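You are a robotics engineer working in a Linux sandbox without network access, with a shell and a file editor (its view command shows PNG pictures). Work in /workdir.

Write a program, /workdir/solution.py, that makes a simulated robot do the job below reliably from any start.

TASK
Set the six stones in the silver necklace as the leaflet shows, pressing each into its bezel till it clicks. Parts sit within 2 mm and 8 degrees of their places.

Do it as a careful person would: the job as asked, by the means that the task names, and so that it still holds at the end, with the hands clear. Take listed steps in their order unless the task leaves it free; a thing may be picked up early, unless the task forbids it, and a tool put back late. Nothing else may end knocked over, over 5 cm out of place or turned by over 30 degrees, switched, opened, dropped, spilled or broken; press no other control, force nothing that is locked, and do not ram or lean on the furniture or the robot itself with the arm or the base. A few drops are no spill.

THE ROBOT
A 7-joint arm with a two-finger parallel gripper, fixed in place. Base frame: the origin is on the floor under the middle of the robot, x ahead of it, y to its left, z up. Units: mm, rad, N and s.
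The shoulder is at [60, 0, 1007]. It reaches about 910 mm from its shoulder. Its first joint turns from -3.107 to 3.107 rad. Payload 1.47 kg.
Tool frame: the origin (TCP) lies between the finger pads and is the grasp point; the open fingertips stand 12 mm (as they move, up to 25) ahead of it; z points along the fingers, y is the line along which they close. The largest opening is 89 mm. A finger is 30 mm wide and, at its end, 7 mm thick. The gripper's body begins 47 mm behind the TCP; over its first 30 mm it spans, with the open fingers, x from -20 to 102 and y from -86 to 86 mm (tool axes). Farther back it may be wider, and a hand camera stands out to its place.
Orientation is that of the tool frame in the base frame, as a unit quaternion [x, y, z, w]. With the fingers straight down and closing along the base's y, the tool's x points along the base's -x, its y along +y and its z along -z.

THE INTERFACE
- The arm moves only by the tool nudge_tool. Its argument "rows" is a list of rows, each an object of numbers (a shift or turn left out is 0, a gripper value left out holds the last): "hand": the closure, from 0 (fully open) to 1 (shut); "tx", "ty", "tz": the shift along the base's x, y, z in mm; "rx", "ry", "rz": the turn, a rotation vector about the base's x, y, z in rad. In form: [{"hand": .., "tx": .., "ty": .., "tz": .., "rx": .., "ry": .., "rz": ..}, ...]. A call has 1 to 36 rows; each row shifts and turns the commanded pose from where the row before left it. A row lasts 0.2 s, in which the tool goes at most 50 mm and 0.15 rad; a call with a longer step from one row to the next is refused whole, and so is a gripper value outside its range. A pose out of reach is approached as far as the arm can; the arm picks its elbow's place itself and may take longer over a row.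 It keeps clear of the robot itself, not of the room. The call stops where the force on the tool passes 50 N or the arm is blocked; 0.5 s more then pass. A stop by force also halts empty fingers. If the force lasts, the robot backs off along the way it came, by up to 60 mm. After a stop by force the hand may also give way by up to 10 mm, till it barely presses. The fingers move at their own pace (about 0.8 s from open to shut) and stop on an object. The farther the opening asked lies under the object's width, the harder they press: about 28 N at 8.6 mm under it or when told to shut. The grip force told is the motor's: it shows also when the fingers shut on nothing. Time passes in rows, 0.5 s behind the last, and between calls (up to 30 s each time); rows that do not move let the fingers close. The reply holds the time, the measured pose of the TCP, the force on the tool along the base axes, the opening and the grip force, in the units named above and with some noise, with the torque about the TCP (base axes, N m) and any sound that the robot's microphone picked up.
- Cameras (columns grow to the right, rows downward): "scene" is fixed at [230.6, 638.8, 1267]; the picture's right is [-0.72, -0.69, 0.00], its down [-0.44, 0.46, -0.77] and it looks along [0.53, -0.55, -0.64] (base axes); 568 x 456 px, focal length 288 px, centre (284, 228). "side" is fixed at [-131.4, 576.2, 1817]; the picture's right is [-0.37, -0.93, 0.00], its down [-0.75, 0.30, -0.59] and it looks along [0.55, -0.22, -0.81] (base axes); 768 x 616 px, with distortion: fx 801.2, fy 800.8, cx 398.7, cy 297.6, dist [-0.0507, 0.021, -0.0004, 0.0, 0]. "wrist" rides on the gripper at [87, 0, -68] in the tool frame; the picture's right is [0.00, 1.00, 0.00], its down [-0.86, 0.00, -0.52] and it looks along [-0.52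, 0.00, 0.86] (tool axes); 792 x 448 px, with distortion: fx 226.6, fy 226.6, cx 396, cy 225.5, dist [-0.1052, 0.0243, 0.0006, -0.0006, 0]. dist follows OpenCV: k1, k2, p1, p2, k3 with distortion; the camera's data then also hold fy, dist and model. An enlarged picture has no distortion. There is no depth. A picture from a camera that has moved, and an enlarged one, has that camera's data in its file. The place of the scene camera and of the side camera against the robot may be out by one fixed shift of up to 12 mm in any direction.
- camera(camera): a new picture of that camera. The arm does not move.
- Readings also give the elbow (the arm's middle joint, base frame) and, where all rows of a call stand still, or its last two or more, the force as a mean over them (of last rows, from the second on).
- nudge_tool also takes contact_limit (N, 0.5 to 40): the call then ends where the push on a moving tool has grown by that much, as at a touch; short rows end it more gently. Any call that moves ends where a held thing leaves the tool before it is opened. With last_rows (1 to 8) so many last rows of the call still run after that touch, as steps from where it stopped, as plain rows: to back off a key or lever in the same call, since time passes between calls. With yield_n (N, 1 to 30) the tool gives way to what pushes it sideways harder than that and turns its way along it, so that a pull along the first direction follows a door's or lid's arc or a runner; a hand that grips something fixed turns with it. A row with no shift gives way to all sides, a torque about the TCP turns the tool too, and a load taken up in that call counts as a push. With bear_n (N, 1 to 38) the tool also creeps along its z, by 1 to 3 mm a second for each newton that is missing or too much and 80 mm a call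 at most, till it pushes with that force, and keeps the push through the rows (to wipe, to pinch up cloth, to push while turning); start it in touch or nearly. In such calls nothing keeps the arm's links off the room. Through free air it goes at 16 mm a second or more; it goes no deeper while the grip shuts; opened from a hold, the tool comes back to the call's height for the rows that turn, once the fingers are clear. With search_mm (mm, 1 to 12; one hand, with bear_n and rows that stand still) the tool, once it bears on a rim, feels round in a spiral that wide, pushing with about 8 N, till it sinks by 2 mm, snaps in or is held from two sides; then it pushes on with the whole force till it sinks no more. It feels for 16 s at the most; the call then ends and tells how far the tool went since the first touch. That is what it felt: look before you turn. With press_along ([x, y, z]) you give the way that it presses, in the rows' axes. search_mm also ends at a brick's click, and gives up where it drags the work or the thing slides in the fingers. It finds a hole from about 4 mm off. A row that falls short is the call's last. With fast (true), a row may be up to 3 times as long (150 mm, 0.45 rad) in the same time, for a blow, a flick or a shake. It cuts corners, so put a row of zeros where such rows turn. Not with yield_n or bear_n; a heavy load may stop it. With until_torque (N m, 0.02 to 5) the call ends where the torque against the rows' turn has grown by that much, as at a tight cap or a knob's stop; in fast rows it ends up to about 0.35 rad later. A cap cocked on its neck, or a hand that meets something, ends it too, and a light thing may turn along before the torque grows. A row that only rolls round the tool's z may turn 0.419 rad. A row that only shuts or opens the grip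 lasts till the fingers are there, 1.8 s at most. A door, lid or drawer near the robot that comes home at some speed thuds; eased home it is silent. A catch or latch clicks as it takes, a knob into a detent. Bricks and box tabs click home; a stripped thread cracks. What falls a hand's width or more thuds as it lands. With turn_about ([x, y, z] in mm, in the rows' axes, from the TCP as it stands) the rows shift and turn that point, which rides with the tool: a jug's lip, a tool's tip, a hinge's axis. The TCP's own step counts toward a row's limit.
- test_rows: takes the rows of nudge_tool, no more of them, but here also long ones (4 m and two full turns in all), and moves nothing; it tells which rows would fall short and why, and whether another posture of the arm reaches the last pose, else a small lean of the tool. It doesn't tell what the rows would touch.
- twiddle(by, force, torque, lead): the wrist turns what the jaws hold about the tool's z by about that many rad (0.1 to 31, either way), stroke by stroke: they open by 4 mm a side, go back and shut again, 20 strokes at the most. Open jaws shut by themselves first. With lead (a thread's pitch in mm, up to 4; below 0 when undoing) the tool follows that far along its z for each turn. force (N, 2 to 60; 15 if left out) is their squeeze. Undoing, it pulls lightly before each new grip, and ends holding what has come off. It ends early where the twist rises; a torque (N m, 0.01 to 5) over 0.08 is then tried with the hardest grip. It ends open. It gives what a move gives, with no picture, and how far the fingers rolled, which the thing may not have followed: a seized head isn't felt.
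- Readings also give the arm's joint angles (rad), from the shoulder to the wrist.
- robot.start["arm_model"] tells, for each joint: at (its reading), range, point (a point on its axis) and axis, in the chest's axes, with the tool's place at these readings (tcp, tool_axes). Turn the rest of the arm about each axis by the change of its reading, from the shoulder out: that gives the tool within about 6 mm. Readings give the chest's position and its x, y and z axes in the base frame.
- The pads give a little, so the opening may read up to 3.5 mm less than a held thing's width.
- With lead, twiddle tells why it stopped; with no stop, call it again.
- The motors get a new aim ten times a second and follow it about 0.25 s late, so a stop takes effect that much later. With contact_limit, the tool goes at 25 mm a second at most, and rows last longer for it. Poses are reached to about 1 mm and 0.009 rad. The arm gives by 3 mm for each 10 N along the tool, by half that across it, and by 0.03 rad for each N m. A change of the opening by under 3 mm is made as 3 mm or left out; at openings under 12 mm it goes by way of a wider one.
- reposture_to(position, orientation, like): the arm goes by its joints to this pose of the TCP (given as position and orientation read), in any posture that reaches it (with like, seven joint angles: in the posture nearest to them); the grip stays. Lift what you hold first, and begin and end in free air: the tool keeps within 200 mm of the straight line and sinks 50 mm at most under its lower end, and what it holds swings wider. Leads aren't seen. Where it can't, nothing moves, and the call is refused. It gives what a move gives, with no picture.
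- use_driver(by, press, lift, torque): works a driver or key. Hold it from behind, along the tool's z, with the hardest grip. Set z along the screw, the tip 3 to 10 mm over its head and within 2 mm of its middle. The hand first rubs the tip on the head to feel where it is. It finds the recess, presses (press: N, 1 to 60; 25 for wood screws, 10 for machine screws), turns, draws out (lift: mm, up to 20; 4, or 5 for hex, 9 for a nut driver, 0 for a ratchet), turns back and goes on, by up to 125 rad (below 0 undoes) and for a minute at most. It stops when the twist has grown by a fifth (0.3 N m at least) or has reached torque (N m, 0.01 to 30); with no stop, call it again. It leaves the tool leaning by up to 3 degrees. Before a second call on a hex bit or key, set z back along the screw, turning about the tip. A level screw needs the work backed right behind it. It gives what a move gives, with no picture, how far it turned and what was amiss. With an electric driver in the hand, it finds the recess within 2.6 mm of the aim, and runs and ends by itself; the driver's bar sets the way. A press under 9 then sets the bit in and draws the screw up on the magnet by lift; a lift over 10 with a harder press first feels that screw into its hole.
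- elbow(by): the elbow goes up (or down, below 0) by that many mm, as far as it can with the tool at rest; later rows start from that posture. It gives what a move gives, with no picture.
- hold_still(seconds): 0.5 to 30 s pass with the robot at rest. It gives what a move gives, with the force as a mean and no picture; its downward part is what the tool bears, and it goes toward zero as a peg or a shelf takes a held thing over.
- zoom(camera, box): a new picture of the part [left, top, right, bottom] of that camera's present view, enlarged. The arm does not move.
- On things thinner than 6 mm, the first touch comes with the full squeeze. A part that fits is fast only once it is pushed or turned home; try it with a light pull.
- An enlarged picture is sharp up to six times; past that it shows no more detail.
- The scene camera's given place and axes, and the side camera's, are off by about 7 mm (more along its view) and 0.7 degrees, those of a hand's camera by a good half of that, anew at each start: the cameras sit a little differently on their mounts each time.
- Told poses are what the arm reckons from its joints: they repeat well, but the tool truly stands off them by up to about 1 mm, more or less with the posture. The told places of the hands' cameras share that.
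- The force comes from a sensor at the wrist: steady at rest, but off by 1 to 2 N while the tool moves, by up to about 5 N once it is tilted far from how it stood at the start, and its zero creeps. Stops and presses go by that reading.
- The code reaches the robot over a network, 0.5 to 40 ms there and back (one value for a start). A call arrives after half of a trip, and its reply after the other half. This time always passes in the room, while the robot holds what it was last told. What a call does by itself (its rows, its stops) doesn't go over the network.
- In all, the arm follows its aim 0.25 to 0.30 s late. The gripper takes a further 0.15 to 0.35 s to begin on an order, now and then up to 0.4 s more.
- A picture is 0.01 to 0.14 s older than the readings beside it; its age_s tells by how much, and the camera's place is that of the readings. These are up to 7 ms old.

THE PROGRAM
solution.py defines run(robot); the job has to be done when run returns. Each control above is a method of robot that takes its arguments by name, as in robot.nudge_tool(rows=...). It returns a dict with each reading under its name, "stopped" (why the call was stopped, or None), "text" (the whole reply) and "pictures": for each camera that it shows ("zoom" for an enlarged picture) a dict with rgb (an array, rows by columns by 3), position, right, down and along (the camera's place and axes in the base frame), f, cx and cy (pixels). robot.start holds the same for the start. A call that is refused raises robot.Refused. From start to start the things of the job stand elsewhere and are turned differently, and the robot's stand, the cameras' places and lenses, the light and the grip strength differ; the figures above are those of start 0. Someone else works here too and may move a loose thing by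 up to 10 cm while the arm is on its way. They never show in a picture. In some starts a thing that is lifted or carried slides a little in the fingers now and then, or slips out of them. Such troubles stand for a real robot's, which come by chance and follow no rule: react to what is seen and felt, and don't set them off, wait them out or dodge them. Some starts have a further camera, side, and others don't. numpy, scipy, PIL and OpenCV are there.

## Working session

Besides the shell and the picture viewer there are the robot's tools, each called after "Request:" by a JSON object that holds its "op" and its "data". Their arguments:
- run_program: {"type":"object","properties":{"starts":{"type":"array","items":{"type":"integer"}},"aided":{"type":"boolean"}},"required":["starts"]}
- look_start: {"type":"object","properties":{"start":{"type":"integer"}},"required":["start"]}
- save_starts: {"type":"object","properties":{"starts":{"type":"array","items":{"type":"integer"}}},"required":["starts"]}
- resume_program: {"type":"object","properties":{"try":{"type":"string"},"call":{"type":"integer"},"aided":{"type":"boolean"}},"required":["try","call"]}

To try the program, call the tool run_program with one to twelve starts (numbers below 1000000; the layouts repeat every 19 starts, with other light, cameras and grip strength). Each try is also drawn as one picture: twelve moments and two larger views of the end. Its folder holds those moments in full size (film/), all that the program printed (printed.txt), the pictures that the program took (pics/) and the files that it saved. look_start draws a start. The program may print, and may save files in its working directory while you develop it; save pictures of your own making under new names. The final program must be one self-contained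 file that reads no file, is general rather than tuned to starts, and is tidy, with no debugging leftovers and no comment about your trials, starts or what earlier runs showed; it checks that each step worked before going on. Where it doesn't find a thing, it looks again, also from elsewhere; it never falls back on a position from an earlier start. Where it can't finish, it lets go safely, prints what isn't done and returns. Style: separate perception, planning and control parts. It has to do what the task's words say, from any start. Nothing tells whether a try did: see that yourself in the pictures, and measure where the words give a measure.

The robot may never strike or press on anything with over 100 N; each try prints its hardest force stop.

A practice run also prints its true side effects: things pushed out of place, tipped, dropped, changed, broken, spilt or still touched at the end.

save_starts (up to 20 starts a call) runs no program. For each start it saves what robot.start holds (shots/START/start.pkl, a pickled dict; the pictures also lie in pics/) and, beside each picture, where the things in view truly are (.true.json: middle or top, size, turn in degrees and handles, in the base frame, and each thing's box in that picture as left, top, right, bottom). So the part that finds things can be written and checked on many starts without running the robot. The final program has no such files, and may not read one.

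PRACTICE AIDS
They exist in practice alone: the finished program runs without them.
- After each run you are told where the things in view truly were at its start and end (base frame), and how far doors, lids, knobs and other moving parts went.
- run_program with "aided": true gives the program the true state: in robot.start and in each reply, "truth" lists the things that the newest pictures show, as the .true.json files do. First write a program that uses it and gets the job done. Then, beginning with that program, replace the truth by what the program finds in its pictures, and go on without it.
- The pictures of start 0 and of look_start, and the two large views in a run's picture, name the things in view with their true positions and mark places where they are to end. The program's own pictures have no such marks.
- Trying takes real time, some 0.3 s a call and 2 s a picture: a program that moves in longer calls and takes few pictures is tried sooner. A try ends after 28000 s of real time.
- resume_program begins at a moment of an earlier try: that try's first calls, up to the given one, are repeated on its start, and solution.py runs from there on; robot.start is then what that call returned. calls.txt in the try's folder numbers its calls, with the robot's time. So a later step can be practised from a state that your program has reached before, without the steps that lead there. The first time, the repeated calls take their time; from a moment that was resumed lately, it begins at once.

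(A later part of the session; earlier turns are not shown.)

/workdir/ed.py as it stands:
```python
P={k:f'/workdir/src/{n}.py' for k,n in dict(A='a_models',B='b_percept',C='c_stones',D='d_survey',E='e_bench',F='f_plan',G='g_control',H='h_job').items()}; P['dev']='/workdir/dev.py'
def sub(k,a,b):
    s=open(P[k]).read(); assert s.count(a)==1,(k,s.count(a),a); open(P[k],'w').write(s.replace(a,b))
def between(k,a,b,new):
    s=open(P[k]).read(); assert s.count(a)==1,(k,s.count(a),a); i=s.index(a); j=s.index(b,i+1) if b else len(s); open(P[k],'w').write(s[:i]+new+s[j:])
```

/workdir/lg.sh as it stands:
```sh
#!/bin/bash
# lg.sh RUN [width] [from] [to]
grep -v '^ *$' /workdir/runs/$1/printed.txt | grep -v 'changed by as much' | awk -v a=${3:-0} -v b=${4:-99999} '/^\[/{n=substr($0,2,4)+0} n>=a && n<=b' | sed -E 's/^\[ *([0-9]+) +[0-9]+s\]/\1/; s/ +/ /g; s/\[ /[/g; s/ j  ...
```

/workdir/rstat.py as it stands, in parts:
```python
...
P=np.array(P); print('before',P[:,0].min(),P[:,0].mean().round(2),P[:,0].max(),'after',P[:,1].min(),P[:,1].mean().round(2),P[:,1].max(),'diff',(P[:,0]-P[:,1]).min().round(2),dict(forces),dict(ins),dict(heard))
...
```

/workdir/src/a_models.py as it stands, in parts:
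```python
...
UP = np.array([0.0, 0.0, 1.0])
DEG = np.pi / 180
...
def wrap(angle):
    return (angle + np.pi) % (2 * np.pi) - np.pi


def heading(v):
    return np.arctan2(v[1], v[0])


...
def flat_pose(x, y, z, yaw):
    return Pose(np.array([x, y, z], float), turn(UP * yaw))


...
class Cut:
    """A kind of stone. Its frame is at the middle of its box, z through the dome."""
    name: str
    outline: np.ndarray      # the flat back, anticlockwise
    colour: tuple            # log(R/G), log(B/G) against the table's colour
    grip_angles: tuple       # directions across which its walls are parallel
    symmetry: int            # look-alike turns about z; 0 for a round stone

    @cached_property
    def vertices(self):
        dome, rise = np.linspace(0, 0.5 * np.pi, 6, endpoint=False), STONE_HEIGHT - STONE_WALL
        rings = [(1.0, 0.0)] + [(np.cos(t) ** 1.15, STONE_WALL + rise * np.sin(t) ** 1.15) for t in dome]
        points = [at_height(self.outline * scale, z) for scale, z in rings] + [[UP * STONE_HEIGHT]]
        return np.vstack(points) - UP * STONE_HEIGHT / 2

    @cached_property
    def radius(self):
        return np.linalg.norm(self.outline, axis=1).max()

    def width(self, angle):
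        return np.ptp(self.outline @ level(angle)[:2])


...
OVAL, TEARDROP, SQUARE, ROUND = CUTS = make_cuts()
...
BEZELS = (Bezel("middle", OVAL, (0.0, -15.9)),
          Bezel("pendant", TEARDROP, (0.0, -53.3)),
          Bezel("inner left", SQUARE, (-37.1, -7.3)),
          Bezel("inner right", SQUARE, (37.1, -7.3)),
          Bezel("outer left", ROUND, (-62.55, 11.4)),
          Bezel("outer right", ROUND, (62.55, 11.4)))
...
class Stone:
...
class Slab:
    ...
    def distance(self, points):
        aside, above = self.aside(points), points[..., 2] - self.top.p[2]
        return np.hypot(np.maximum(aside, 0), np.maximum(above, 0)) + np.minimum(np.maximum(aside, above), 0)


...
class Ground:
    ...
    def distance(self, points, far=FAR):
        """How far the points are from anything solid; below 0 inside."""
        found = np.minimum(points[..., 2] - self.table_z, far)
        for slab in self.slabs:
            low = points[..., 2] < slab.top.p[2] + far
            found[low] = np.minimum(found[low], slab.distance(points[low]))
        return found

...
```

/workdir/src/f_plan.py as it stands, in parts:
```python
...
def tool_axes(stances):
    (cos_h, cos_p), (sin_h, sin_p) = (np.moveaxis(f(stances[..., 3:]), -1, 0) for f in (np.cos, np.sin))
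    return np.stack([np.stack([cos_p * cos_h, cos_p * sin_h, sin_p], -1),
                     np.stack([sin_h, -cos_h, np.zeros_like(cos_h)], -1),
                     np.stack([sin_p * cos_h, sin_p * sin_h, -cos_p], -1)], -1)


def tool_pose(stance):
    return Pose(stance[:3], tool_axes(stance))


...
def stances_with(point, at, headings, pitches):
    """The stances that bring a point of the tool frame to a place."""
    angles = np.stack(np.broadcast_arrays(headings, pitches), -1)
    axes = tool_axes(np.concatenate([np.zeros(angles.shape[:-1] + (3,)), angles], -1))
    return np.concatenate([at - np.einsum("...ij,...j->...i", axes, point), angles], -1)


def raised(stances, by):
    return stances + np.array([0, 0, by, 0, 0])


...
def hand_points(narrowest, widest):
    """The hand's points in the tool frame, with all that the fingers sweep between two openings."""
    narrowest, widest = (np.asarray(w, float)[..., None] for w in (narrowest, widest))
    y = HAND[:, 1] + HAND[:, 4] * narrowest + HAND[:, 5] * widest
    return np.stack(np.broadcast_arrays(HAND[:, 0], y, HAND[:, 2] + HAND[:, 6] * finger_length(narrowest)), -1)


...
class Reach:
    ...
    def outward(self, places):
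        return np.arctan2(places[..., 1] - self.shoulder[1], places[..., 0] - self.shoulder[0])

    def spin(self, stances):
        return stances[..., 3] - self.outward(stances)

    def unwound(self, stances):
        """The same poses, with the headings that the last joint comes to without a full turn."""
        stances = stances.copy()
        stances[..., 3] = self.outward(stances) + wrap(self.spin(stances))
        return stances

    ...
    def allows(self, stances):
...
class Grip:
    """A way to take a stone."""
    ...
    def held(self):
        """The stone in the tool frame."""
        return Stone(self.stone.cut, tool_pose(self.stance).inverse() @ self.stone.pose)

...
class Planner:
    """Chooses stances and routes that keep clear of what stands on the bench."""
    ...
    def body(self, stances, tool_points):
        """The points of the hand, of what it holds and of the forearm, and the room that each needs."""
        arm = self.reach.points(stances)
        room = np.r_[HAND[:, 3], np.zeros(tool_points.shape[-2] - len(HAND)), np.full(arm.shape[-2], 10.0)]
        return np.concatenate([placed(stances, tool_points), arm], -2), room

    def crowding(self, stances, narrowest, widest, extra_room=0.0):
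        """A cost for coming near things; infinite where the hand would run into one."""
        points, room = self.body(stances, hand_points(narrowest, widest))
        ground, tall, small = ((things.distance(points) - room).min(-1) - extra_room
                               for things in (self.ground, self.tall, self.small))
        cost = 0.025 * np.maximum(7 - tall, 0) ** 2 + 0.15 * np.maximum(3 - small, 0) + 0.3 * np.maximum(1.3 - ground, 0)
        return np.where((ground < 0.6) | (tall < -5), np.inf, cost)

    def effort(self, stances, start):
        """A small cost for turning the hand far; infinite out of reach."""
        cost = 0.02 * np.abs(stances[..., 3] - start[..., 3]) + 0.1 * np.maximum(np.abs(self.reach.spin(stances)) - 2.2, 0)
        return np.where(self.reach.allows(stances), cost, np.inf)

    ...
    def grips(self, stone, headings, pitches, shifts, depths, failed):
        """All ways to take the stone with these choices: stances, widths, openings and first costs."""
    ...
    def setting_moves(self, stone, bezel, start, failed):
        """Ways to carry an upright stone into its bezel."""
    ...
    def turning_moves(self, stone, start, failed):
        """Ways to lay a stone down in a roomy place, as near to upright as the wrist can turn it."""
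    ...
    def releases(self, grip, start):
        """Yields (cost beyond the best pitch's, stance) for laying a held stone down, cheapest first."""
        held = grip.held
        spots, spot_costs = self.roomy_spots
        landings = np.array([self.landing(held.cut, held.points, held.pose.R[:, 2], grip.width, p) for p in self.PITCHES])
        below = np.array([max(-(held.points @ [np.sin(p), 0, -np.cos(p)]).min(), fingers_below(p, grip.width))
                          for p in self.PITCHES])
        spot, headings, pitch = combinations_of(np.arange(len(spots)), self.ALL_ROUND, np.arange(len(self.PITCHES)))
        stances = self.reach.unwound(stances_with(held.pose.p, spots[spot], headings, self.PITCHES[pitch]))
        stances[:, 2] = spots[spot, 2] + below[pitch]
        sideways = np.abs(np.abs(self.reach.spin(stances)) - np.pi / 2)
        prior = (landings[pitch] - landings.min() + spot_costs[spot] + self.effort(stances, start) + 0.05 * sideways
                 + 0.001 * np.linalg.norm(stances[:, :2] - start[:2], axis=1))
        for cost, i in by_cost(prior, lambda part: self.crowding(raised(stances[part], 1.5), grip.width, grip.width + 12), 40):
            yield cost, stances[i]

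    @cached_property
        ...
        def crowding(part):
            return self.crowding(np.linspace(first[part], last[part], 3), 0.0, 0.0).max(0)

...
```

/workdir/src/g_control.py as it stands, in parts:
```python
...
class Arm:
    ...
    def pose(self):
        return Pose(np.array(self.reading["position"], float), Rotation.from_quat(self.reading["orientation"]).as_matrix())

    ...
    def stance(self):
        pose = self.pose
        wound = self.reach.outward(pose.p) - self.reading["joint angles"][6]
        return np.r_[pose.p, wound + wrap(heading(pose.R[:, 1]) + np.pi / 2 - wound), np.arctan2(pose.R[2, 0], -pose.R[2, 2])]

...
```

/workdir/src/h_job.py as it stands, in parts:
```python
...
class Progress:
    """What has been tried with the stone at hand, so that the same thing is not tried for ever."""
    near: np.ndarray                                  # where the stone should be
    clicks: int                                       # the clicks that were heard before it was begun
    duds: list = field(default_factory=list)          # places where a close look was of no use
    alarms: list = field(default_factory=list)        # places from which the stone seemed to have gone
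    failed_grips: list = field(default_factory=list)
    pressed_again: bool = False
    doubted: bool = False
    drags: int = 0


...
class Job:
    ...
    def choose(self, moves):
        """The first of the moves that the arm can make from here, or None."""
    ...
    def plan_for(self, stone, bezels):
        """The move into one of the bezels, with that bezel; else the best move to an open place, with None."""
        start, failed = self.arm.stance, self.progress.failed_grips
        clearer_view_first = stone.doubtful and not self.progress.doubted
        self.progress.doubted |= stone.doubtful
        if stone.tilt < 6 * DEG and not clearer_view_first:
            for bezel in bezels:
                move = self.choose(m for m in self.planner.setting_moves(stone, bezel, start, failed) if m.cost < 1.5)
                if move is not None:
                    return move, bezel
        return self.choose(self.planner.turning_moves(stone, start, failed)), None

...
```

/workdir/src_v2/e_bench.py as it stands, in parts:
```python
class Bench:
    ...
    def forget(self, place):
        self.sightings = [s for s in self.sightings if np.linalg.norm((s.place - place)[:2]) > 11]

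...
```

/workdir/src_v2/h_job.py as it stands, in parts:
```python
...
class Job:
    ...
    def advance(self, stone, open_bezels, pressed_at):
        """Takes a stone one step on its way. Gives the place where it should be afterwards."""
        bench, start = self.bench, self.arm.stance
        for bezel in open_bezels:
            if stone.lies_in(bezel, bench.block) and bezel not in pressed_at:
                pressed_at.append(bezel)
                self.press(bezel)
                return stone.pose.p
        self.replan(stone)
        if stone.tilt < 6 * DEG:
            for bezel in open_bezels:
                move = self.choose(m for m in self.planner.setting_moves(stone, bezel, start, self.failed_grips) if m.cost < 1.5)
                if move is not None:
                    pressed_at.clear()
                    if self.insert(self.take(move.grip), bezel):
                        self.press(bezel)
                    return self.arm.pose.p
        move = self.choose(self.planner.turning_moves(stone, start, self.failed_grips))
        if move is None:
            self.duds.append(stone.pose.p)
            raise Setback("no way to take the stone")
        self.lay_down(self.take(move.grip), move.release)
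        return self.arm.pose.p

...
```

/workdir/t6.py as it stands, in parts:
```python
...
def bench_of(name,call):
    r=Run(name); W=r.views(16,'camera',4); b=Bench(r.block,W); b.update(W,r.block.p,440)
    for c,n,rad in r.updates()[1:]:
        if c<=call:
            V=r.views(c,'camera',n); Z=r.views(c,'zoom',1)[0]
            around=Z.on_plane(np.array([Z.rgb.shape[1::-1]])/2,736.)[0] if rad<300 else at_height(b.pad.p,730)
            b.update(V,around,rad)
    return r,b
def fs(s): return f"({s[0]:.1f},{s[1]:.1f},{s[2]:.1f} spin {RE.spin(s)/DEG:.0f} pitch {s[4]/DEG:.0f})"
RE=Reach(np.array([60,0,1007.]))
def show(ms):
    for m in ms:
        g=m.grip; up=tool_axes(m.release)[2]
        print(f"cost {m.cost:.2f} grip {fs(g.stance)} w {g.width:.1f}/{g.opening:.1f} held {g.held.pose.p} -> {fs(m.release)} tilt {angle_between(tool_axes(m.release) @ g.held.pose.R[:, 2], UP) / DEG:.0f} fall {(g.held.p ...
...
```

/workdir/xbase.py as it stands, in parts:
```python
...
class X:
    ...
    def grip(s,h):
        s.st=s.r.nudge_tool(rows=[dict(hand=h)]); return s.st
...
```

Request:
{"op": "run_program", "data": {"starts": [1,4,5,7,9,11,13,14,15,16], "aided": true}}

```text
start 1: the program ran to its end; ended at 1437 s after 1037 calls; force stops 0; side effects: none; picture: runs/017_start1/film.png
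truly, at the start (base frame, mm): setting block middle [505.0, 352.0, 744.0], turned -44.0 degrees; blue oval stone middle [745.0, 196.0, 743.0], turned 95.0 degrees; red teardrop stone middle [751.0, 282.0, 736.0], turned -146.0 degrees; green square stone middle [661.0, 318.0, 736.0], turned 137.0 degrees; yellow round stone middle [620.0, 276.0, 736.0], turned 73.0 degrees; green square stone middle [566.0, 159.0, 736.0], turned 1.0 degrees; yellow round stone middle [681.0, 124.0, 736.0], turned -39.0 degrees; yellow duster middle [253.0, 411.0, 742.0], its own corners [[292.0, 515.0, 739.0], [320.0, 448.0, 737.0], [243.0, 303.0, 731.0], [136.0, 390.0, 731.0]], 40% lying open
truly, at the end (base frame, mm): setting block middle [505.0, 352.0, 744.0], turned -44.0 degrees; blue oval stone middle [494.0, 341.0, 760.0], turned 136.0 degrees; red teardrop stone middle [461.0, 157.0, 736.0], turned 105.0 degrees; green square stone middle [661.0, 318.0, 736.0], turned 137.0 degrees; yellow round stone middle [620.0, 276.0, 736.0], turned 73.0 degrees; green square stone middle [566.0, 159.0, 736.0], turned 1.0 degrees; yellow round stone middle [681.0, 124.0, 736.0], turned -39.0 degrees; stone pad middle [668.0, 212.0, 735.0], turned -49.0 degrees; polish bottle middle [680.0, 56.0, 769.0], turned -45.0 degrees; rouge stick middle [729.0, 105.0, 762.0], turned -45.0 degrees; dusting brush middle [779.0, 155.0, 773.0], turned -45.0 degrees; yellow duster middle [253.0, 411.0, 742.0], its own corners [[292.0, 515.0, 739.0], [320.0, 448.0, 737.0], [243.0, 303.0, 731.0], [136.0, 390.0, 731.0]], 40% lying open; care kit tray middle [825.0, 8.0, 744.0], turned -45.0 degrees

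start 4: the program ran to its end; ended at 596 s after 378 calls; force stops 0; side effects: none; picture: runs/017_start4/film.png
truly, at the start (base frame, mm): setting block middle [479.0, 16.0, 744.0], turned -108.0 degrees; blue oval stone middle [601.0, -273.0, 741.0], turned -148.0 degrees; red teardrop stone middle [513.0, -278.0, 740.0], turned 114.0 degrees; green square stone middle [511.0, -178.0, 746.0], turned -136.0 degrees; yellow round stone middle [435.0, -166.0, 746.0], turned 53.0 degrees; green square stone middle [527.0, -230.0, 746.0], turned -1.0 degrees; yellow round stone middle [412.0, -246.0, 736.0], turned 171.0 degrees; yellow duster middle [370.0, 212.0, 742.0], its own corners [[471.0, 258.0, 739.0], [443.0, 191.0, 737.0], [286.0, 143.0, 731.0], [272.0, 279.0, 731.0]], 40% lying open; pink flannel middle [609.0, 227.0, 749.0], its own corners [[602.0, 208.0, 731.0], [640.0, 138.0, 731.0], [664.0, 180.0, 749.0], [531.0, 288.0, 731.0]], 23% lying open
truly, at the end (base frame, mm): setting block middle [479.0, 16.0, 744.0], turned -108.0 degrees; blue oval stone middle [464.0, 21.0, 760.0], turned -108.0 degrees; red teardrop stone middle [428.0, 33.0, 760.0], turned -108.0 degrees; green square stone middle [460.0, -17.0, 760.0], turned -108.0 degrees; yellow round stone middle [509.0, 71.0, 760.0], turned 56.0 degrees; green square stone middle [483.0, 53.0, 760.0], turned 72.0 degrees; yellow round stone middle [470.0, -46.0, 760.0], turned 177.0 degrees; stone pad middle [510.0, -213.0, 735.0], turned -90.0 degrees; yellow duster middle [370.0, 212.0, 742.0], its own corners [[471.0, 258.0, 739.0], [443.0, 191.0, 737.0], [286.0, 143.0, 731.0], [272.0, 279.0, 731.0]], 40% lying open; rouge stick middle [490.0, -341.0, 762.0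], turned -90.0 degrees; polish bottle middle [420.0, -341.0, 769.0], turned -90.0 degrees; dusting brush middle [560.0, -341.0, 773.0], turned -90.0 degrees; necklace leaflet middle [802.0, -80.0, 863.0], turned -95.0 degrees; pink flannel middle [609.0, 227.0, 749.0], its own corners [[602.0, 208.0, 731.0], [640.0, 138.0, 731.0], [664.0, 180.0, 749.0], [531.0, 288.0, 731.0]], 23% lying open

start 5: the program ran to its end; ended at 556 s after 347 calls; force stops 0; side effects: none; picture: runs/017_start5/film.png
truly, at the start (base frame, mm): setting block middle [58.0, 549.0, 744.0], turned -75.0 degrees; blue oval stone middle [236.0, 412.0, 736.0], turned -161.0 degrees; red teardrop stone middle [257.0, 476.0, 746.0], turned 81.0 degrees; green square stone middle [226.0, 563.0, 746.0], turned -92.0 degrees; yellow round stone middle [373.0, 483.0, 736.0], turned 55.0 degrees; green square stone middle [191.0, 499.0, 736.0], turned -1.0 degrees; yellow round stone middle [301.0, 396.0, 738.0], turned 175.0 degrees; pink flannel middle [-177.0, 609.0, 749.0], its own corners [[-158.0, 602.0, 731.0], [-87.0, 640.0, 731.0], [-130.0, 664.0, 749.0], [-237.0, 532.0, 731.0]], 23% lying open; necklace leaflet middle [117.0, 796.0, 863.0], turned -4.0 degrees; yellow duster middle [-162.0, 370.0, 742.0], its own corners [[-208.0, 471.0, 739.0], [-141.0, 443.0, 737.0], [-93.0, 286.0, 731.0], [-229.0, 272.0, 731.0]], 40% lying open; stone pad middle [274.0, 520.0, 735.0], turned -5.0 degrees
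truly, at the end (base frame, mm): setting block middle [58.0, 549.0, 744.0], turned -75.0 degrees; blue oval stone middle [43.0, 545.0, 760.0], turned 104.0 degrees; red teardrop stone middle [7.0, 535.0, 760.0], turned -75.0 degrees; green square stone middle [60.0, 511.0, 760.0], turned -76.0 degrees; yellow round stone middle [85.0, 492.0, 760.0], turned 49.0 degrees; green square stone middle [41.0, 582.0, 760.0], turned -75.0 degrees; yellow round stone middle [53.0, 612.0, 760.0], turned -92.0 degrees; stone pad middle [274.0, 520.0, 735.0], turned -5.0 degrees; necklace leaflet middle [117.0, 796.0, 863.0], turned -4.0 degrees; yellow duster middle [-162.0, 370.0, 742.0], its own corners [[-208.0, 471.0, 739.0], [-141.0, 443.0, 737.0], [-93.0, 286.0, 731.0], [-229.0, 272.0, 731.0]], 40% lying open; pink flannel middle [-177.0, 609.0, 749.0], its own corners [[-158.0, 602.0, 731.0], [-87.0, 640.0, 731.0], [-130.0, 664.0, 749.0], [-237.0, 532.0, 731.0]], 23% lying open; rouge stick middle [393.0, 489.0, 762.0], turned 3.0 degrees; dusting brush middle [391.0, 560.0, 773.0], turned 0.0 degrees; polish bottle middle [391.0, 420.0, 769.0], turned 0.0 degrees

start 7: the program ran to its end; ended at 658 s after 412 calls; force stops 0; side effects: none; picture: runs/017_start7/film.png
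truly, at the start (base frame, mm): setting block middle [489.0, 105.0, 744.0], turned -100.0 degrees; blue oval stone middle [505.0, -75.0, 746.0], turned 3.0 degrees; red teardrop stone middle [437.0, -54.0, 741.0], turned -122.0 degrees; green square stone middle [575.0, -138.0, 746.0], turned -136.0 degrees; yellow round stone middle [447.0, -212.0, 738.0], turned 111.0 degrees; green square stone middle [499.0, -206.0, 736.0], turned -61.0 degrees; yellow round stone middle [595.0, -181.0, 736.0], turned 26.0 degrees; stone pad middle [503.0, -125.0, 735.0], turned -94.0 degrees; polish bottle middle [420.0, -241.0, 769.0], turned -90.0 degrees; rouge stick middle [490.0, -241.0, 762.0], turned -90.0 degrees; dusting brush middle [560.0, -241.0, 773.0], turned -90.0 degrees; necklace leaflet middle [792.0, 52.0, 863.0], turned -86.0 degrees
truly, at the end (base frame, mm): setting block middle [489.0, 105.0, 744.0], turned -100.0 degrees; blue oval stone middle [474.0, 107.0, 760.0], turned 81.0 degrees; red teardrop stone middle [437.0, 114.0, 760.0], turned -99.0 degrees; green square stone middle [476.0, 70.0, 760.0], turned -99.0 degrees; yellow round stone middle [490.0, 42.0, 760.0], turned 51.0 degrees; green square stone middle [488.0, 142.0, 760.0], turned 171.0 degrees; yellow round stone middle [511.0, 164.0, 760.0], turned 25.0 degrees; stone pad middle [504.0, -123.0, 735.0], turned -95.0 degrees; necklace leaflet middle [792.0, 52.0, 863.0], turned -86.0 degrees; rouge stick middle [490.0, -241.0, 762.0], turned -90.0 degrees; dusting brush middle [560.0, -241.0, 773.0], turned -90.0 degrees; polish bottle middle [420.0, -241.0, 769.0], turned -90.0 degrees; yellow duster middle [370.0, 312.0, 742.0], its own corners [[471.0, 358.0, 739.0], [443.0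, 291.0, 737.0], [286.0, 243.0, 731.0], [272.0, 379.0, 731.0]], 40% lying open; pink flannel middle [608.0, 327.0, 749.0], its own corners [[602.0, 308.0, 731.0], [640.0, 238.0, 731.0], [664.0, 280.0, 749.0], [531.0, 388.0, 731.0]], 23% lying open

start 9: the program ran to its end; ended at 547 s after 353 calls; force stops 0; side effects: none; picture: runs/017_start9/film.png
truly, at the start (base frame, mm): setting block middle [373.0, 513.0, 744.0], turned -43.0 degrees; blue oval stone middle [555.0, 293.0, 736.0], turned 37.0 degrees; red teardrop stone middle [465.0, 332.0, 746.0], turned -127.0 degrees; green square stone middle [514.0, 362.0, 746.0], turned -96.0 degrees; yellow round stone middle [576.0, 427.0, 738.0], turned 149.0 degrees; green square stone middle [487.0, 241.0, 736.0], turned -43.0 degrees; yellow round stone middle [445.0, 381.0, 746.0], turned 149.0 degrees; polish bottle middle [538.0, 197.0, 769.0], turned -45.0 degrees; rouge stick middle [588.0, 247.0, 762.0], turned -45.0 degrees; stone pad middle [494.0, 368.0, 735.0], turned -40.0 degrees; dusting brush middle [637.0, 296.0, 773.0], turned -45.0 degrees; care kit tray middle [684.0, 149.0, 744.0], turned -45.0 degrees
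truly, at the end (base frame, mm): setting block middle [373.0, 513.0, 744.0], turned -43.0 degrees; blue oval stone middle [362.0, 502.0, 760.0], turned -42.0 degrees; red teardrop stone middle [337.0, 475.0, 760.0], turned -42.0 degrees; green square stone middle [395.0, 483.0, 760.0], turned -43.0 degrees; yellow round stone middle [426.0, 480.0, 760.0], turned 41.0 degrees; green square stone middle [341.0, 533.0, 760.0], turned 47.0 degrees; yellow round stone middle [335.0, 564.0, 760.0], turned 157.0 degrees; stone pad middle [494.0, 368.0, 735.0], turned -40.0 degrees; necklace leaflet middle [639.0, 662.0, 863.0], turned -47.0 degrees; dusting brush middle [637.0, 296.0, 773.0], turned -45.0 degrees; rouge stick middle [588.0, 247.0, 762.0], turned -45.0 degrees; polish bottle middle [538.0, 197.0, 769.0], turned -45.0 degrees; pink flannel middle [270.0, 732.0, 749.0], its own corners [[279.0, 714.0, 731.0], [355.0, 691.0, 731.0], [342.0, 738.0, 749.0], [173.0, 720.0, 731.0]], 23% lying open; yellow duster middle [111.0, 553.0, 742.0], its own corners [[151.0, 657.0, 739.0], [179.0, 590.0, 737.0], [101.0, 444.0, 731.0], [-5.0, 531.0, 731.0]], 40% lying open

start 11: the program ran to its end; ended at 581 s after 385 calls; force stops 0; side effects: none; picture: runs/017_start11/film.png
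truly, at the start (base frame, mm): setting block middle [492.0, 87.0, 744.0], turned 33.0 degrees; blue oval stone middle [569.0, -159.0, 746.0], turned 106.0 degrees; red teardrop stone middle [420.0, -98.0, 742.0], turned -103.0 degrees; green square stone middle [471.0, -179.0, 740.0], turned 119.0 degrees; yellow round stone middle [513.0, -201.0, 738.0], turned 176.0 degrees; green square stone middle [476.0, -122.0, 746.0], turned -157.0 degrees; yellow round stone middle [421.0, -185.0, 736.0], turned 1.0 degrees; yellow duster middle [370.0, 312.0, 742.0], its own corners [[471.0, 358.0, 739.0], [443.0, 291.0, 737.0], [286.0, 243.0, 731.0], [272.0, 379.0, 731.0]], 40% lying open; pink flannel middle [608.0, 327.0, 749.0], its own corners [[602.0, 308.0, 731.0], [640.0, 238.0, 731.0], [664.0, 280.0, 749.0], [531.0, 388.0, 731.0]], 23% lying open
truly, at the end (base frame, mm): setting block middle [492.0, 87.0, 744.0], turned 33.0 degrees; blue oval stone middle [501.0, 74.0, 760.0], turned 33.0 degrees; red teardrop stone middle [521.0, 43.0, 760.0], turned 33.0 degrees; green square stone middle [465.0, 61.0, 760.0], turned 123.0 degrees; yellow round stone middle [434.0, 63.0, 760.0], turned -169.0 degrees; green square stone middle [527.0, 101.0, 760.0], turned -147.0 degrees; yellow round stone middle [538.0, 130.0, 760.0], turned -10.0 degrees; pink flannel middle [608.0, 327.0, 749.0], its own corners [[602.0, 308.0, 731.0], [640.0, 238.0, 731.0], [664.0, 280.0, 749.0], [531.0, 388.0, 731.0]], 23% lying open; yellow duster middle [370.0, 312.0, 742.0], its own corners [[471.0, 358.0, 739.0], [443.0, 291.0, 737.0], [286.0, 243.0, 731.0], [272.0, 379.0, 731.0]], 40% lying open; stone pad middle [510.0, -113.0, 735.0], turned -90.0 degrees; necklace leaflet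 middle [797.0, -33.0, 863.0], turned -90.0 degrees; dusting brush middle [560.0, -241.0, 773.0], turned -90.0 degrees; rouge stick middle [490.0, -241.0, 762.0], turned -90.0 degrees; polish bottle middle [420.0, -241.0, 769.0], turned -90.0 degrees

start 13: the program ran to its end; ended at 652 s after 415 calls; force stops 0; side effects: none; picture: runs/017_start13/film.png
truly, at the start (base frame, mm): setting block middle [537.0, 403.0, 744.0], turned -75.0 degrees; blue oval stone middle [666.0, 220.0, 746.0], turned 52.0 degrees; red teardrop stone middle [540.0, 182.0, 736.0], turned 43.0 degrees; green square stone middle [653.0, 109.0, 736.0], turned -148.0 degrees; yellow round stone middle [622.0, 257.0, 746.0], turned -51.0 degrees; green square stone middle [707.0, 315.0, 736.0], turned -42.0 degrees; yellow round stone middle [593.0, 212.0, 746.0], turned 118.0 degrees; polish bottle middle [680.0, 56.0, 769.0], turned -45.0 degrees; rouge stick middle [729.0, 105.0, 762.0], turned -45.0 degrees; stone pad middle [651.0, 212.0, 735.0], turned -44.0 degrees
truly, at the end (base frame, mm): setting block middle [537.0, 403.0, 744.0], turned -75.0 degrees; blue oval stone middle [521.0, 399.0, 760.0], turned 105.0 degrees; red teardrop stone middle [486.0, 390.0, 760.0], turned -76.0 degrees; green square stone middle [539.0, 366.0, 760.0], turned -165.0 degrees; yellow round stone middle [532.0, 466.0, 760.0], turned -45.0 degrees; green square stone middle [520.0, 437.0, 760.0], turned 14.0 degrees; yellow round stone middle [563.0, 346.0, 760.0], turned 110.0 degrees; stone pad middle [651.0, 212.0, 735.0], turned -44.0 degrees; necklace leaflet middle [765.0, 535.0, 863.0], turned -48.0 degrees; dusting brush middle [779.0, 155.0, 773.0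], turned -45.0 degrees; rouge stick middle [729.0, 105.0, 762.0], turned -45.0 degrees; pink flannel middle [411.0, 591.0, 749.0], its own corners [[420.0, 573.0, 731.0], [497.0, 550.0, 731.0], [484.0, 597.0, 749.0], [314.0, 579.0, 731.0]], 23% lying open; polish bottle middle [680.0, 56.0, 769.0], turned -45.0 degrees; yellow duster middle [253.0, 411.0, 742.0], its own corners [[292.0, 515.0, 739.0], [320.0, 448.0, 737.0], [243.0, 303.0, 731.0], [136.0, 390.0, 731.0]], 40% lying open

start 14: the program ran to its end; ended at 1408 s after 1036 calls; force stops 0; side effects: none; picture: runs/017_start14/film.png
truly, at the start (base frame, mm): setting block middle [438.0, 464.0, 744.0], turned -16.0 degrees; blue oval stone middle [678.0, 315.0, 742.0], turned 170.0 degrees; red teardrop stone middle [589.0, 383.0, 746.0], turned 126.0 degrees; green square stone middle [656.0, 254.0, 736.0], turned 172.0 degrees; yellow round stone middle [591.0, 190.0, 738.0], turned -134.0 degrees; green square stone middle [566.0, 243.0, 746.0], turned -39.0 degrees; yellow round stone middle [497.0, 295.0, 736.0], turned 77.0 degrees; yellow duster middle [218.0, 517.0, 742.0], its own corners [[257.0, 621.0, 739.0], [285.0, 554.0, 737.0], [208.0, 409.0, 731.0], [101.0, 496.0, 731.0]], 40% lying open; stone pad middle [601.0, 313.0, 735.0], turned -33.0 degrees; pink flannel middle [376.0, 697.0, 749.0], its own corners [[385.0, 679.0, 731.0], [461.0, 656.0, 731.0], [449.0, 703.0, 749.0], [279.0, 685.0, 731.0]], 23% lying open; polish bottle middle [644.0, 162.0, 769.0], turned -45.0 degrees
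truly, at the end (base frame, mm): setting block middle [438.0, 464.0, 744.0], turned -16.0 degrees; blue oval stone middle [434.0, 449.0, 760.0], turned 164.0 degrees; red teardrop stone middle [598.0, 304.0, 746.0], turned 120.0 degrees; green square stone middle [656.0, 254.0, 736.0], turned 172.0 degrees; yellow round stone middle [591.0, 190.0, 738.0], turned -134.0 degrees; green square stone middle [568.0, 243.0, 746.0], turned -39.0 degrees; yellow round stone middle [497.0, 295.0, 736.0], turned 77.0 degrees; stone pad middle [602.0, 314.0, 735.0], turned -33.0 degrees; rouge stick middle [694.0, 211.0, 762.0], turned -45.0 degrees; dusting brush middle [743.0, 261.0, 773.0], turned -45.0 degrees; polish bottle middle [644.0, 162.0, 769.0], turned -45.0 degrees; necklace leaflet middle [707.0, 567.0, 863.0], turned -53.0 degrees; care kit tray middle [790.0, 114.0, 744.0], turned -45.0 degrees

start 15: the program ran to its end; ended at 534 s after 326 calls; force stops 0; side effects: none; picture: runs/017_start15/film.png
truly, at the start (base frame, mm): setting block middle [357.0, 487.0, 744.0], turned 152.0 degrees; blue oval stone middle [535.0, 286.0, 746.0], turned -53.0 degrees; red teardrop stone middle [455.0, 198.0, 746.0], turned -148.0 degrees; green square stone middle [446.0, 325.0, 746.0], turned 5.0 degrees; yellow round stone middle [463.0, 281.0, 746.0], turned -170.0 degrees; green square stone middle [478.0, 230.0, 746.0], turned -48.0 degrees; yellow round stone middle [426.0, 395.0, 736.0], turned 172.0 degrees; yellow duster middle [76.0, 517.0, 742.0], its own corners [[115.0, 621.0, 739.0], [143.0, 554.0, 737.0], [66.0, 409.0, 731.0], [-40.0, 496.0, 731.0]], 40% lying open; stone pad middle [474.0, 283.0, 735.0], turned -41.0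 degrees; polish bottle middle [503.0, 162.0, 769.0], turned -45.0 degrees
truly, at the end (base frame, mm): setting block middle [357.0, 487.0, 744.0], turned 152.0 degrees; blue oval stone middle [364.0, 502.0, 760.0], turned -28.0 degrees; red teardrop stone middle [382.0, 534.0, 760.0], turned 152.0 degrees; green square stone middle [328.0, 512.0, 760.0], turned 62.0 degrees; yellow round stone middle [297.0, 507.0, 760.0], turned -155.0 degrees; green square stone middle [393.0, 477.0, 760.0], turned 61.0 degrees; yellow round stone middle [406.0, 448.0, 760.0], turned 172.0 degrees; pink flannel middle [234.0, 697.0, 749.0], its own corners [[243.0, 679.0, 731.0], [320.0, 656.0, 731.0], [307.0, 703.0, 749.0], [137.0, 685.0, 731.0]], 23% lying open; yellow duster middle [76.0, 517.0, 742.0], its own corners [[115.0, 621.0, 739.0], [143.0, 554.0, 737.0], [66.0, 409.0, 731.0], [-40.0, 496.0, 731.0]], 40% lying open; stone pad middle [474.0, 283.0, 735.0], turned -41.0 degrees; dusting brush middle [602.0, 261.0, 773.0], turned -45.0 degrees; necklace leaflet middle [708.0, 517.0, 863.0], turned -43.0 degrees; rouge stick middle [552.0, 211.0, 762.0], turned -45.0 degrees; polish bottle middle [503.0, 162.0, 769.0], turned -45.0 degrees

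start 16: the program ran to its end; ended at 536 s after 346 calls; force stops 0; side effects: none; picture: runs/017_start16/film.png
truly, at the start (base frame, mm): setting block middle [466.0, -54.0, 744.0], turned -94.0 degrees; blue oval stone middle [563.0, -205.0, 741.0], turned 11.0 degrees; red teardrop stone middle [548.0, -295.0, 746.0], turned -110.0 degrees; green square stone middle [577.0, -332.0, 742.0], turned -1.0 degrees; yellow round stone middle [604.0, -192.0, 736.0], turned 87.0 degrees; green square stone middle [535.0, -249.0, 746.0], turned -169.0 degrees; yellow round stone middle [424.0, -176.0, 736.0], turned -143.0 degrees; yellow duster middle [370.0, 162.0, 742.0], its own corners [[471.0, 208.0, 739.0], [443.0, 141.0, 737.0], [286.0, 93.0, 731.0], [272.0, 229.0, 731.0]], 40% lying open; pink flannel middle [609.0, 177.0, 749.0], its own corners [[602.0, 158.0, 731.0], [640.0, 88.0, 731.0], [664.0, 130.0, 749.0], [532.0, 238.0, 731.0]], 23% lying open; folded teal t-shirt middle [469.0, 448.0, 760.0], turned -89.0 degrees; folded teal t-shirt middle [472.0, 452.0, 740.0], turned -91.0 degrees
truly, at the end (base frame, mm): setting block middle [466.0, -54.0, 744.0], turned -94.0 degrees; blue oval stone middle [451.0, -53.0, 760.0], turned -93.0 degrees; red teardrop stone middle [414.0, -51.0, 760.0], turned -93.0 degrees; green square stone middle [461.0, -17.0, 760.0], turned -93.0 degrees; yellow round stone middle [474.0, -117.0, 760.0], turned 99.0 degrees; green square stone middle [457.0, -91.0, 760.0], turned -93.0 degrees; yellow round stone middle [482.0, 7.0, 760.0], turned -163.0 degrees; stone pad middle [501.0, -274.0, 735.0], turned -86.0 degrees; necklace leaflet middle [740.0, -191.0, 863.0], turned -88.0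 degrees; rouge stick middle [490.0, -391.0, 762.0], turned -90.0 degrees; polish bottle middle [420.0, -391.0, 769.0], turned -90.0 degrees; dusting brush middle [560.0, -391.0, 773.0], turned -90.0 degrees; yellow duster middle [370.0, 162.0, 742.0], its own corners [[471.0, 208.0, 739.0], [443.0, 141.0, 737.0], [286.0, 93.0, 731.0], [272.0, 229.0, 731.0]], 40% lying open; pink flannel middle [609.0, 177.0, 749.0], its own corners [[602.0, 158.0, 731.0], [640.0, 88.0, 731.0], [664.0, 130.0, 749.0], [532.0, 238.0, 731.0]], 23% lying open; care kit tray middle [489.0, -528.0, 744.0], turned -90.0 degrees
```

```bash
cd /workdir && ./lg.sh 017_start14 190 100 230 | grep -v ' update ' | head -50; echo; ./lg.sh 017_start1 190 50 260 | grep -v ' update '| head -60
```

```text
117 fit_stone n4 blue oval [596.69 303.66 745.95] tilt 0 yaw -60.4 misfit 0.07 lead 9 | truth d=[0.69 -1.34 -0.05] tilt 0 yaw 120.0 
117 setting_moves 2 costs [0.02 0.09] 
118 choose cost 0.02/0.0 grip (596.7,303.7,769.0 spin 90 pitch 0) w 23.0/35.0 held [0. -0. 23.06] -> (434.0,447.8,783.6 spin 114 pitch 0) tilt 0 fall -4.0 
123 lower short -0.11 off [0.01 -0.26] 
125 grasp want 23.0 got 22.8 force 27.9 
128 fit_block n1 d=[0.07 0.12 0. ] dyaw -0.00 share 0.73 
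128 hover_over middle (434.3,447.9,783.5 spin 114 pitch 0) w 22.8 
129 lower short 0.40 off [0.57 0.33] STOP 
134 lower short -0.05 off [-0.01 -0.63] STOP 
135 ~ nudge_tool heard snap stop 
135 bear_down 20 z 790.6 F [-6.3, -7.0, 19.6] 
137 lower short -1.25 off [0.29 0.17] STOP 
138 press middle HOME=True {} ========= 
156 fit_stone n4 red teardrop [589.48 381.14 745.95] tilt 0 yaw 125.3 misfit 0.07 lead 9 | truth d=[0.48 -0.86 -0.05] tilt 0 yaw 126.0 
156 setting_moves 0 costs [] 
156 choose NONE 
156 turning_moves 10 costs [0.15 0.19 0.19 0.2 0.22] 
157 choose cost 0.15/0.0 grip (589.5,381.1,766.3 spin -90 pitch 0) w 27.0/39.0 held [0. -0. 20.37] -> (591.4,297.4,766.3 spin -89 pitch 0) tilt 0 fall -1.5 
162 lower short -0.02 off [0.12 -0.44] 
164 grasp want 27.0 got 26.8 force 22.7 
167 lower short -0.22 off [-0.34 0.33] STOP 
188 fit_stone n4 red teardrop [590.76 297.84 745.95] tilt 0 yaw 120.3 misfit 0.07 lead 9 | truth d=[0.76 -1.16 -0.05] tilt 0 yaw 120.0 
188 setting_moves 0 costs [] 
188 choose NONE 
188 turning_moves 10 costs [0.12 0.15 0.15 0.18 0.18] 
189 choose cost 0.12/0.0 grip (590.8,297.8,766.3 spin 91 pitch 0) w 27.0/39.0 held [0. -0. 20.37] -> (597.6,303.5,766.3 spin 91 pitch 0) tilt 0 fall -1.5 
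194 lower short -0.72 off [0.54 -0.14] 
196 grasp want 27.0 got 26.8 force 27.7 
199 lower short -0.62 off [0.6 -0.01] STOP 
220 fit_block n4 d=[-0.37 0.28 0. ] dyaw -0.27 share 0.35 
220 fit_stone n4 red teardrop [597.98 303.14 745.95] tilt 0 yaw 119.9 misfit 0.07 lead 9 | truth d=[-0.02 -1.86 -0.05] tilt 0 yaw 120.0 
220 setting_moves 0 costs [] 
220 choose NONE 
220 turning_moves 10 costs [0.08 0.11 0.14 0.15 0.17] 
221 choose cost 0.08/0.0 grip (598.0,303.1,766.3 spin -89 pitch 0) w 27.0/39.0 held [0. -0. 20.37] -> (591.7,297.2,766.3 spin -89 pitch 0) tilt 0 fall -1.5 
226 lower short 0.28 off [-0.08 -0.04] 
228 grasp want 27.0 got 26.8 force 23.0 

60 fit_stone n4 blue oval [744.25 197.69 743.87] tilt 31 yaw 95.1 misfit 0.13 lead 9 | truth d=[-0.75 1.69 0.87] tilt 30 yaw 95.0 
60 turning_moves 10 costs [0.8 0.87 0.95 0.96 0.97] 
61 choose cost 0.80/0.0 grip (744.3,196.9,766.6 spin 99 pitch 0) w 24.9/36.9 held [0.75 0.33 22.76] -> (649.7,206.7,770.2 spin 86 pitch -21) tilt 12 fall -1.4 
65 stone_is_there NO 
blue oval: the stone is no longer where it was
85 fit_stone n4 blue oval [833.8 233.7 736.2] tilt 0 yaw 116.1 misfit 0.15 lead 9 | truth d=[0.8 1.7 0.2] tilt 0 yaw 117.0 
85 setting_moves 0 costs [] 
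85 choose NONE 
85 turning_moves 2 costs [0.44 1.63] 
86 choose cost 0.44/0.0 grip (832.6,233.1,760.3 spin 9 pitch 24) w 32.0/44.0 held [-8.61 -0. 22.51] -> (652.0,198.1,770.3 spin 86 pitch 24) tilt 0 fall -1.5 
91 lower short -0.57 off [-0.74 0.27] 
93 grasp want 32.0 got 32.0 force 27.4 
96 lower short -0.27 off [0.45 -0.44] STOP 
117 fit_block n4 d=[-0.46 0.23 0. ] dyaw 0.01 share 0.35 
117 fit_stone n4 blue oval [652.5 199.63 746.2 ] tilt 0 yaw -164.2 misfit 0.07 lead 9 | truth d=[-0.5 1.63 0.2 ] tilt 0 yaw -164.0 
117 setting_moves 1 costs [0.07] 
118 choose cost 0.07/0.0 grip (652.5,199.6,769.3 spin -3 pitch 0) w 23.0/35.0 held [0. -0. 23.06] -> (493.3,341.9,783.9 spin -82 pitch 0) tilt 0 fall -4.0 
123 lower short -0.66 off [0.4 0.07] 
125 grasp want 23.0 got 22.7 force 27.7 
128 fit_block n1 d=[0.3 -0.1 0. ] dyaw -0.00 share 0.73 
128 hover_over middle (493.9,341.6,783.2 spin -82 pitch 0) w 22.7 
129 lower short 2.40 off [-0.32 0.15] STOP 
130 feel_for_hole at (493.3,341.7,783.5 spin -81 pitch 0) w 22.7 it sank and bears again, or is h 
135 lower short -0.10 off [0.17 0.07] STOP 
136 ~ nudge_tool heard snap stop 
136 bear_down 20 z 790.7 F [-7.7, -5.5, 18.7] 
138 lower short -1.40 off [0.47 -0.13] STOP 
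139 press middle HOME=True {} ========= 
157 fit_stone n4 red teardrop [750.66 283.43 736.23] tilt 179 yaw -145.9 misfit 0.05 lead 9 | truth d=[-0.34 1.43 0.23] tilt 180 yaw -146.0 
157 turning_moves 10 costs [2.53 2.94 2.99 3.08 3.21] 
158 choose cost 2.53/0.1 grip (742.9,274.2,760.5 spin -153 pitch -21) w 26.6/38.6 held [-2.57 0.14 27.01] -> (646.2,221.4,764.9 spin -96 pitch 62) tilt 96 fall 0.9 
163 lower short -0.23 off [0.04 -0.41] 
165 grasp want 26.6 got 26.3 force 27.3 
168 lower short 0.04 off [-0.01 0.26] STOP 
189 fit_stone n4 red teardrop [654.55 191.13 746.22] tilt 180 yaw -93.3 misfit 0.03 lead 9 | truth d=[-0.45 1.13 0.22] tilt 180 yaw -94.0 
189 turning_moves 10 costs [1.76 1.84 1.87 1.96 1.98] 
190 choose cost 1.76/0.1 grip (655.4,206.2,769.8 spin 68 pitch -21) w 27.0/39.0 held [-5.64 -0. 27.43] -> (508.1,153.9,756.1 spin 86 pitch 66) tilt 93 fall -2.3 
195 lower short -0.01 off [0.09 0. ] 
197 grasp want 27.0 got 26.6 force 22.5 
200 lower short 0.93 off [0.03 -0.21] STOP 
221 fit_stone n4 red teardrop [498.99 175.05 738.93] tilt 89 yaw 16.9 misfit 0.07 lead 9 | truth d=[-0.01 1.05 -0.07] tilt 90 yaw 16.0 
221 turning_moves 10 costs [0.62 0.7 0.82 0.92 0.99] 
222 choose cost 0.62/0.0 grip (497.2,182.4,756.3 spin 83 pitch 0) w 26.1/38.1 held [-7.58 -0.31 17.41] -> (470.2,145.3,753.7 spin 85 pitch 66) tilt 23 fall 0.4 
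227 lower short 0.16 off [-0.24 -0.54] 
229 grasp want 26.1 got 25.9 force 27.7 
232 lower short 0.26 off [-0.4 -0.02] STOP 
253 fit_stone n4 red teardrop [467.21 155.4 736.2 ] tilt 0 yaw 88.2 misfit 0.08 lead 9 | truth d=[0.21 1.4 0.2 ] tilt 0 yaw 88.0 
253 setting_moves 0 costs [] 
253 choose NONE 
253 turning_moves 10 costs [0.02 0.05 0.06 0.07 0.08] 
254 choose cost 0.02/0.0 grip (467.2,155.4,756.6 spin -113 pitch 0) w 27.0/39.0 held [0. -0. 20.37] -> (460.6,157.8,756.6 spin -97 pitch 0) tilt 0 fall -1.5 
259 lower short 0.03 off [0.69 -0.4 ] 
```

```bash
cd /workdir && cat > t10.py <<'E'
from t6 import *
r,b=bench_of('017_start14',156); b.filled=[BEZELS[0]]; st=Stone(TEARDROP,flat_pose(589.48,381.14,745.95,125.3*DEG)); P=Planner(RE,b,st)
yaw=heading(st.pose.R[:,0]); H=[yaw+np.pi/2,yaw-np.pi/2]
S,W,O,pr=P.grips(st,H,np.array([0,12,24])*DEG,(0,4,-4,8,-8,11.5,-11.5),(4.0,2.8),[])
print(len(S),RE.allows(S).sum(),np.isfinite(P.crowding(S,W,O)).sum(),sorted(set(np.round(RE.spin(S)/DEG/10))))
seat=BEZELS[1].seat(b.block)
for i in range(0,len(S),max(len(S)//10,1)):
    g=Grip(S[i],W[i],O[i],st); s=RE.unwound(stances_with(g.held.pose.p,seat.p,g.stance[3]+heading(seat.R[:,0])-yaw,g.stance[4]))
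    pts,room=P.body(raised(s,1),hand_points(W[i],W[i]+6))
    print(fs(S[i]),RE.allows(S[i]),fs(s),RE.allows(s),[(t.distance(pts)-room).min().round(1) for t in (P.ground,P.tall,P.small)])
E
python3 t10.py
```

```text
168 56 112 [np.float64(-0.0), np.float64(18.0)]
(592.5,383.3,769.2 spin 180 pitch 0) False (422.9,408.3,783.8 spin 26 pitch 0) True [np.float64(1.6), np.float64(20.0), np.float64(8.8)]
(585.9,378.6,769.2 spin 180 pitch 0) False (425.1,416.0,783.8 spin 26 pitch 0) True [np.float64(1.6), np.float64(20.0), np.float64(2.1)]
(599.3,388.1,767.8 spin 180 pitch 12) False (420.7,400.2,782.4 spin 26 pitch 12) True [np.float64(0.1), np.float64(20.0), np.float64(12.0)]
(605.3,392.4,766.3 spin 180 pitch 12) False (418.7,393.1,780.9 spin 27 pitch 12) True [np.float64(0.1), np.float64(20.0), np.float64(18.8)]
(596.7,386.2,768.9 spin 180 pitch 24) False (421.5,403.3,783.5 spin 26 pitch 24) False [np.float64(-0.5), np.float64(20.0), np.float64(5.1)]
(591.1,382.3,772.0 spin 180 pitch 24) False (423.4,409.9,786.6 spin 26 pitch 24) False [np.float64(0.6), np.float64(20.0), np.float64(-0.3)]
(585.9,378.6,769.2 spin -0 pitch 0) True (425.1,416.0,783.8 spin -154 pitch 0) False [np.float64(1.6), np.float64(20.0), np.float64(2.1)]
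(588.8,380.7,768.7 spin -0 pitch 12) True (424.2,412.6,783.3 spin -154 pitch 12) False [np.float64(0.1), np.float64(20.0), np.float64(6.6)]
(595.2,385.2,770.3 spin -0 pitch 12) True (422.0,405.1,784.9 spin -154 pitch 12) False [np.float64(0.2), np.float64(20.0), np.float64(11.0)]
(582.3,376.0,765.6 spin -0 pitch 24) False (426.3,420.3,780.2 spin -155 pitch 24) False [np.float64(-0.4), np.float64(20.0), np.float64(-1.6)]
(576.7,372.1,762.6 spin -0 pitch 24) False (428.2,426.9,777.2 spin -155 pitch 24) False [np.float64(-2.8), np.float64(20.0), np.float64(-3.1)]
```

```bash
cd /workdir && cat > e15.py <<'E'
from ed import *
sub('F',"""        prior = (landings[pitch] - landings.min() + spot_costs[spot] + self.effort(stances, start) + 0.05 * sideways
                 + 0.001 * np.linalg.norm(stances[:, :2] - start[:2], axis=1))
""","""        prior = (landings[pitch] - landings.min() + spot_costs[spot] + self.effort(stances, start) + 0.05 * sideways
                 + 0.001 * np.linalg.norm(stances[:, :2] - start[:2], axis=1))
        if held.cut.symmetry == 1:
            prior += (landings[pitch] < 1.0) * 0.25 * np.maximum(self.turn_to_come(held, stances) - 0.7, 0)
""")
sub('F',"""    @cached_property
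    def roomy_spots(self):""","""    def turn_to_come(self, held, stances):
        \"\"\"How far the wrist will have to turn a stone that is let go in these stances, to fit its bezel.\"\"\"
        block = self.bench.block
        yaws = heading((tool_axes(stances) @ held.pose.R[:, 0]).T) - self.reach.outward(stances)
        return np.abs(wrap(heading(block.R[:, 0]) - self.reach.outward(block.p) - yaws))

    @cached_property
    def roomy_spots(self):""")
sub('H',"""        clearer_view_first = stone.doubtful and not self.progress.doubted
        self.progress.doubted |= stone.doubtful
        if stone.tilt < 6 * DEG and not clearer_view_first:
            for bezel in bezels:
                move = self.choose(m for m in self.planner.setting_moves(stone, bezel, start, failed) if m.cost < 1.5)
                if move is not None:
                    return move, bezel
""","""        if stone.tilt < 6 * DEG:
            choosy = self.progress.put_off < 2
            for bezel in () if choosy and stone.doubtful else bezels:
                moves = self.planner.setting_moves(stone, bezel, start, failed)
                move = self.choose(m for m in moves if m.cost < 1.5 or not choosy)
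                if move is not None:
                    return move, bezel
            self.progress.put_off += 1
""")
sub('H',"    doubted: bool = False\n","    put_off: int = 0                                  # how often it was moved to a better place though upright\n")
E
python3 e15.py; cat >> t10.py <<'E'
ms=P.turning_moves(st,np.r_[st.pose.p+UP*150,0.5,0],[]); show(ms[:2])
m=ms[0]; s2=Stone(TEARDROP,tool_pose(m.release)@m.grip.held.pose); s2.pose.p[2]=745.95; b.forget(st.pose.p); print(s2.pose.p,heading(s2.pose.R[:,0])/DEG); show(Planner(RE,b,s2).setting_moves(s2,BEZELS[1],m.release,[]))
E
python3 t10.py | tail -5; python3 rstat.py 017 | grep -v 'red 0 c0' | cut -c1-150
```

```text
(576.7,372.1,762.6 spin -0 pitch 24) False (428.2,426.9,777.2 spin -155 pitch 24) False [np.float64(-2.8), np.float64(20.0), np.float64(-3.1)]
cost 0.25 grip (592.5,383.3,766.7 spin -0 pitch 0) w 20.0/32.0 held [-3.67 -0.   20.7 ] -> (430.3,311.8,756.7 spin -115 pitch 0) tilt 0 fall -1.5
cost 0.27 grip (589.5,381.1,766.3 spin -90 pitch 0) w 27.0/39.0 held [ 0.    0.   20.37] -> (597.4,303.3,766.3 spin 91 pitch 0) tilt 0 fall -1.5
[429.4  315.32 745.95] 14.999999999999957
cost 0.07 grip (430.3,311.8,769.2 spin 65 pitch 0) w 20.0/32.0 held [ 3.67  0.   23.2 ] -> (422.9,408.3,783.8 spin 26 pitch 0) tilt 0 fall -4.0
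  fit? 15 [ 260  612s] fit_stone n4 yellow round [103.66 412.05 738.19] tilt 100 yaw 89.4 misfit 1.1
  fit 15 [ 278   n4 yello ('0', '0.31', '9') 0
  fit 15 [ 303   n4 yello ('0', '0.32', '9') 0
before -0.7 -0.15 0.1 after -1.8 -1.33 -1.0 diff 0.9 {'20': 45, '27': 5} {'all': 50, 'search': 35} {'snap': 50}
1 1: blue oval: the stone is no longer where it was
1 14: blue oval: the stone is no longer where it was
1 15: yellow round: the stone is no longer where it was
turns as planned 77 of 78 (of them flips 3 )
   1[ 158 red 179 c2.53/0.1 p-21,62 t96 fall 0.9 -> 180
```

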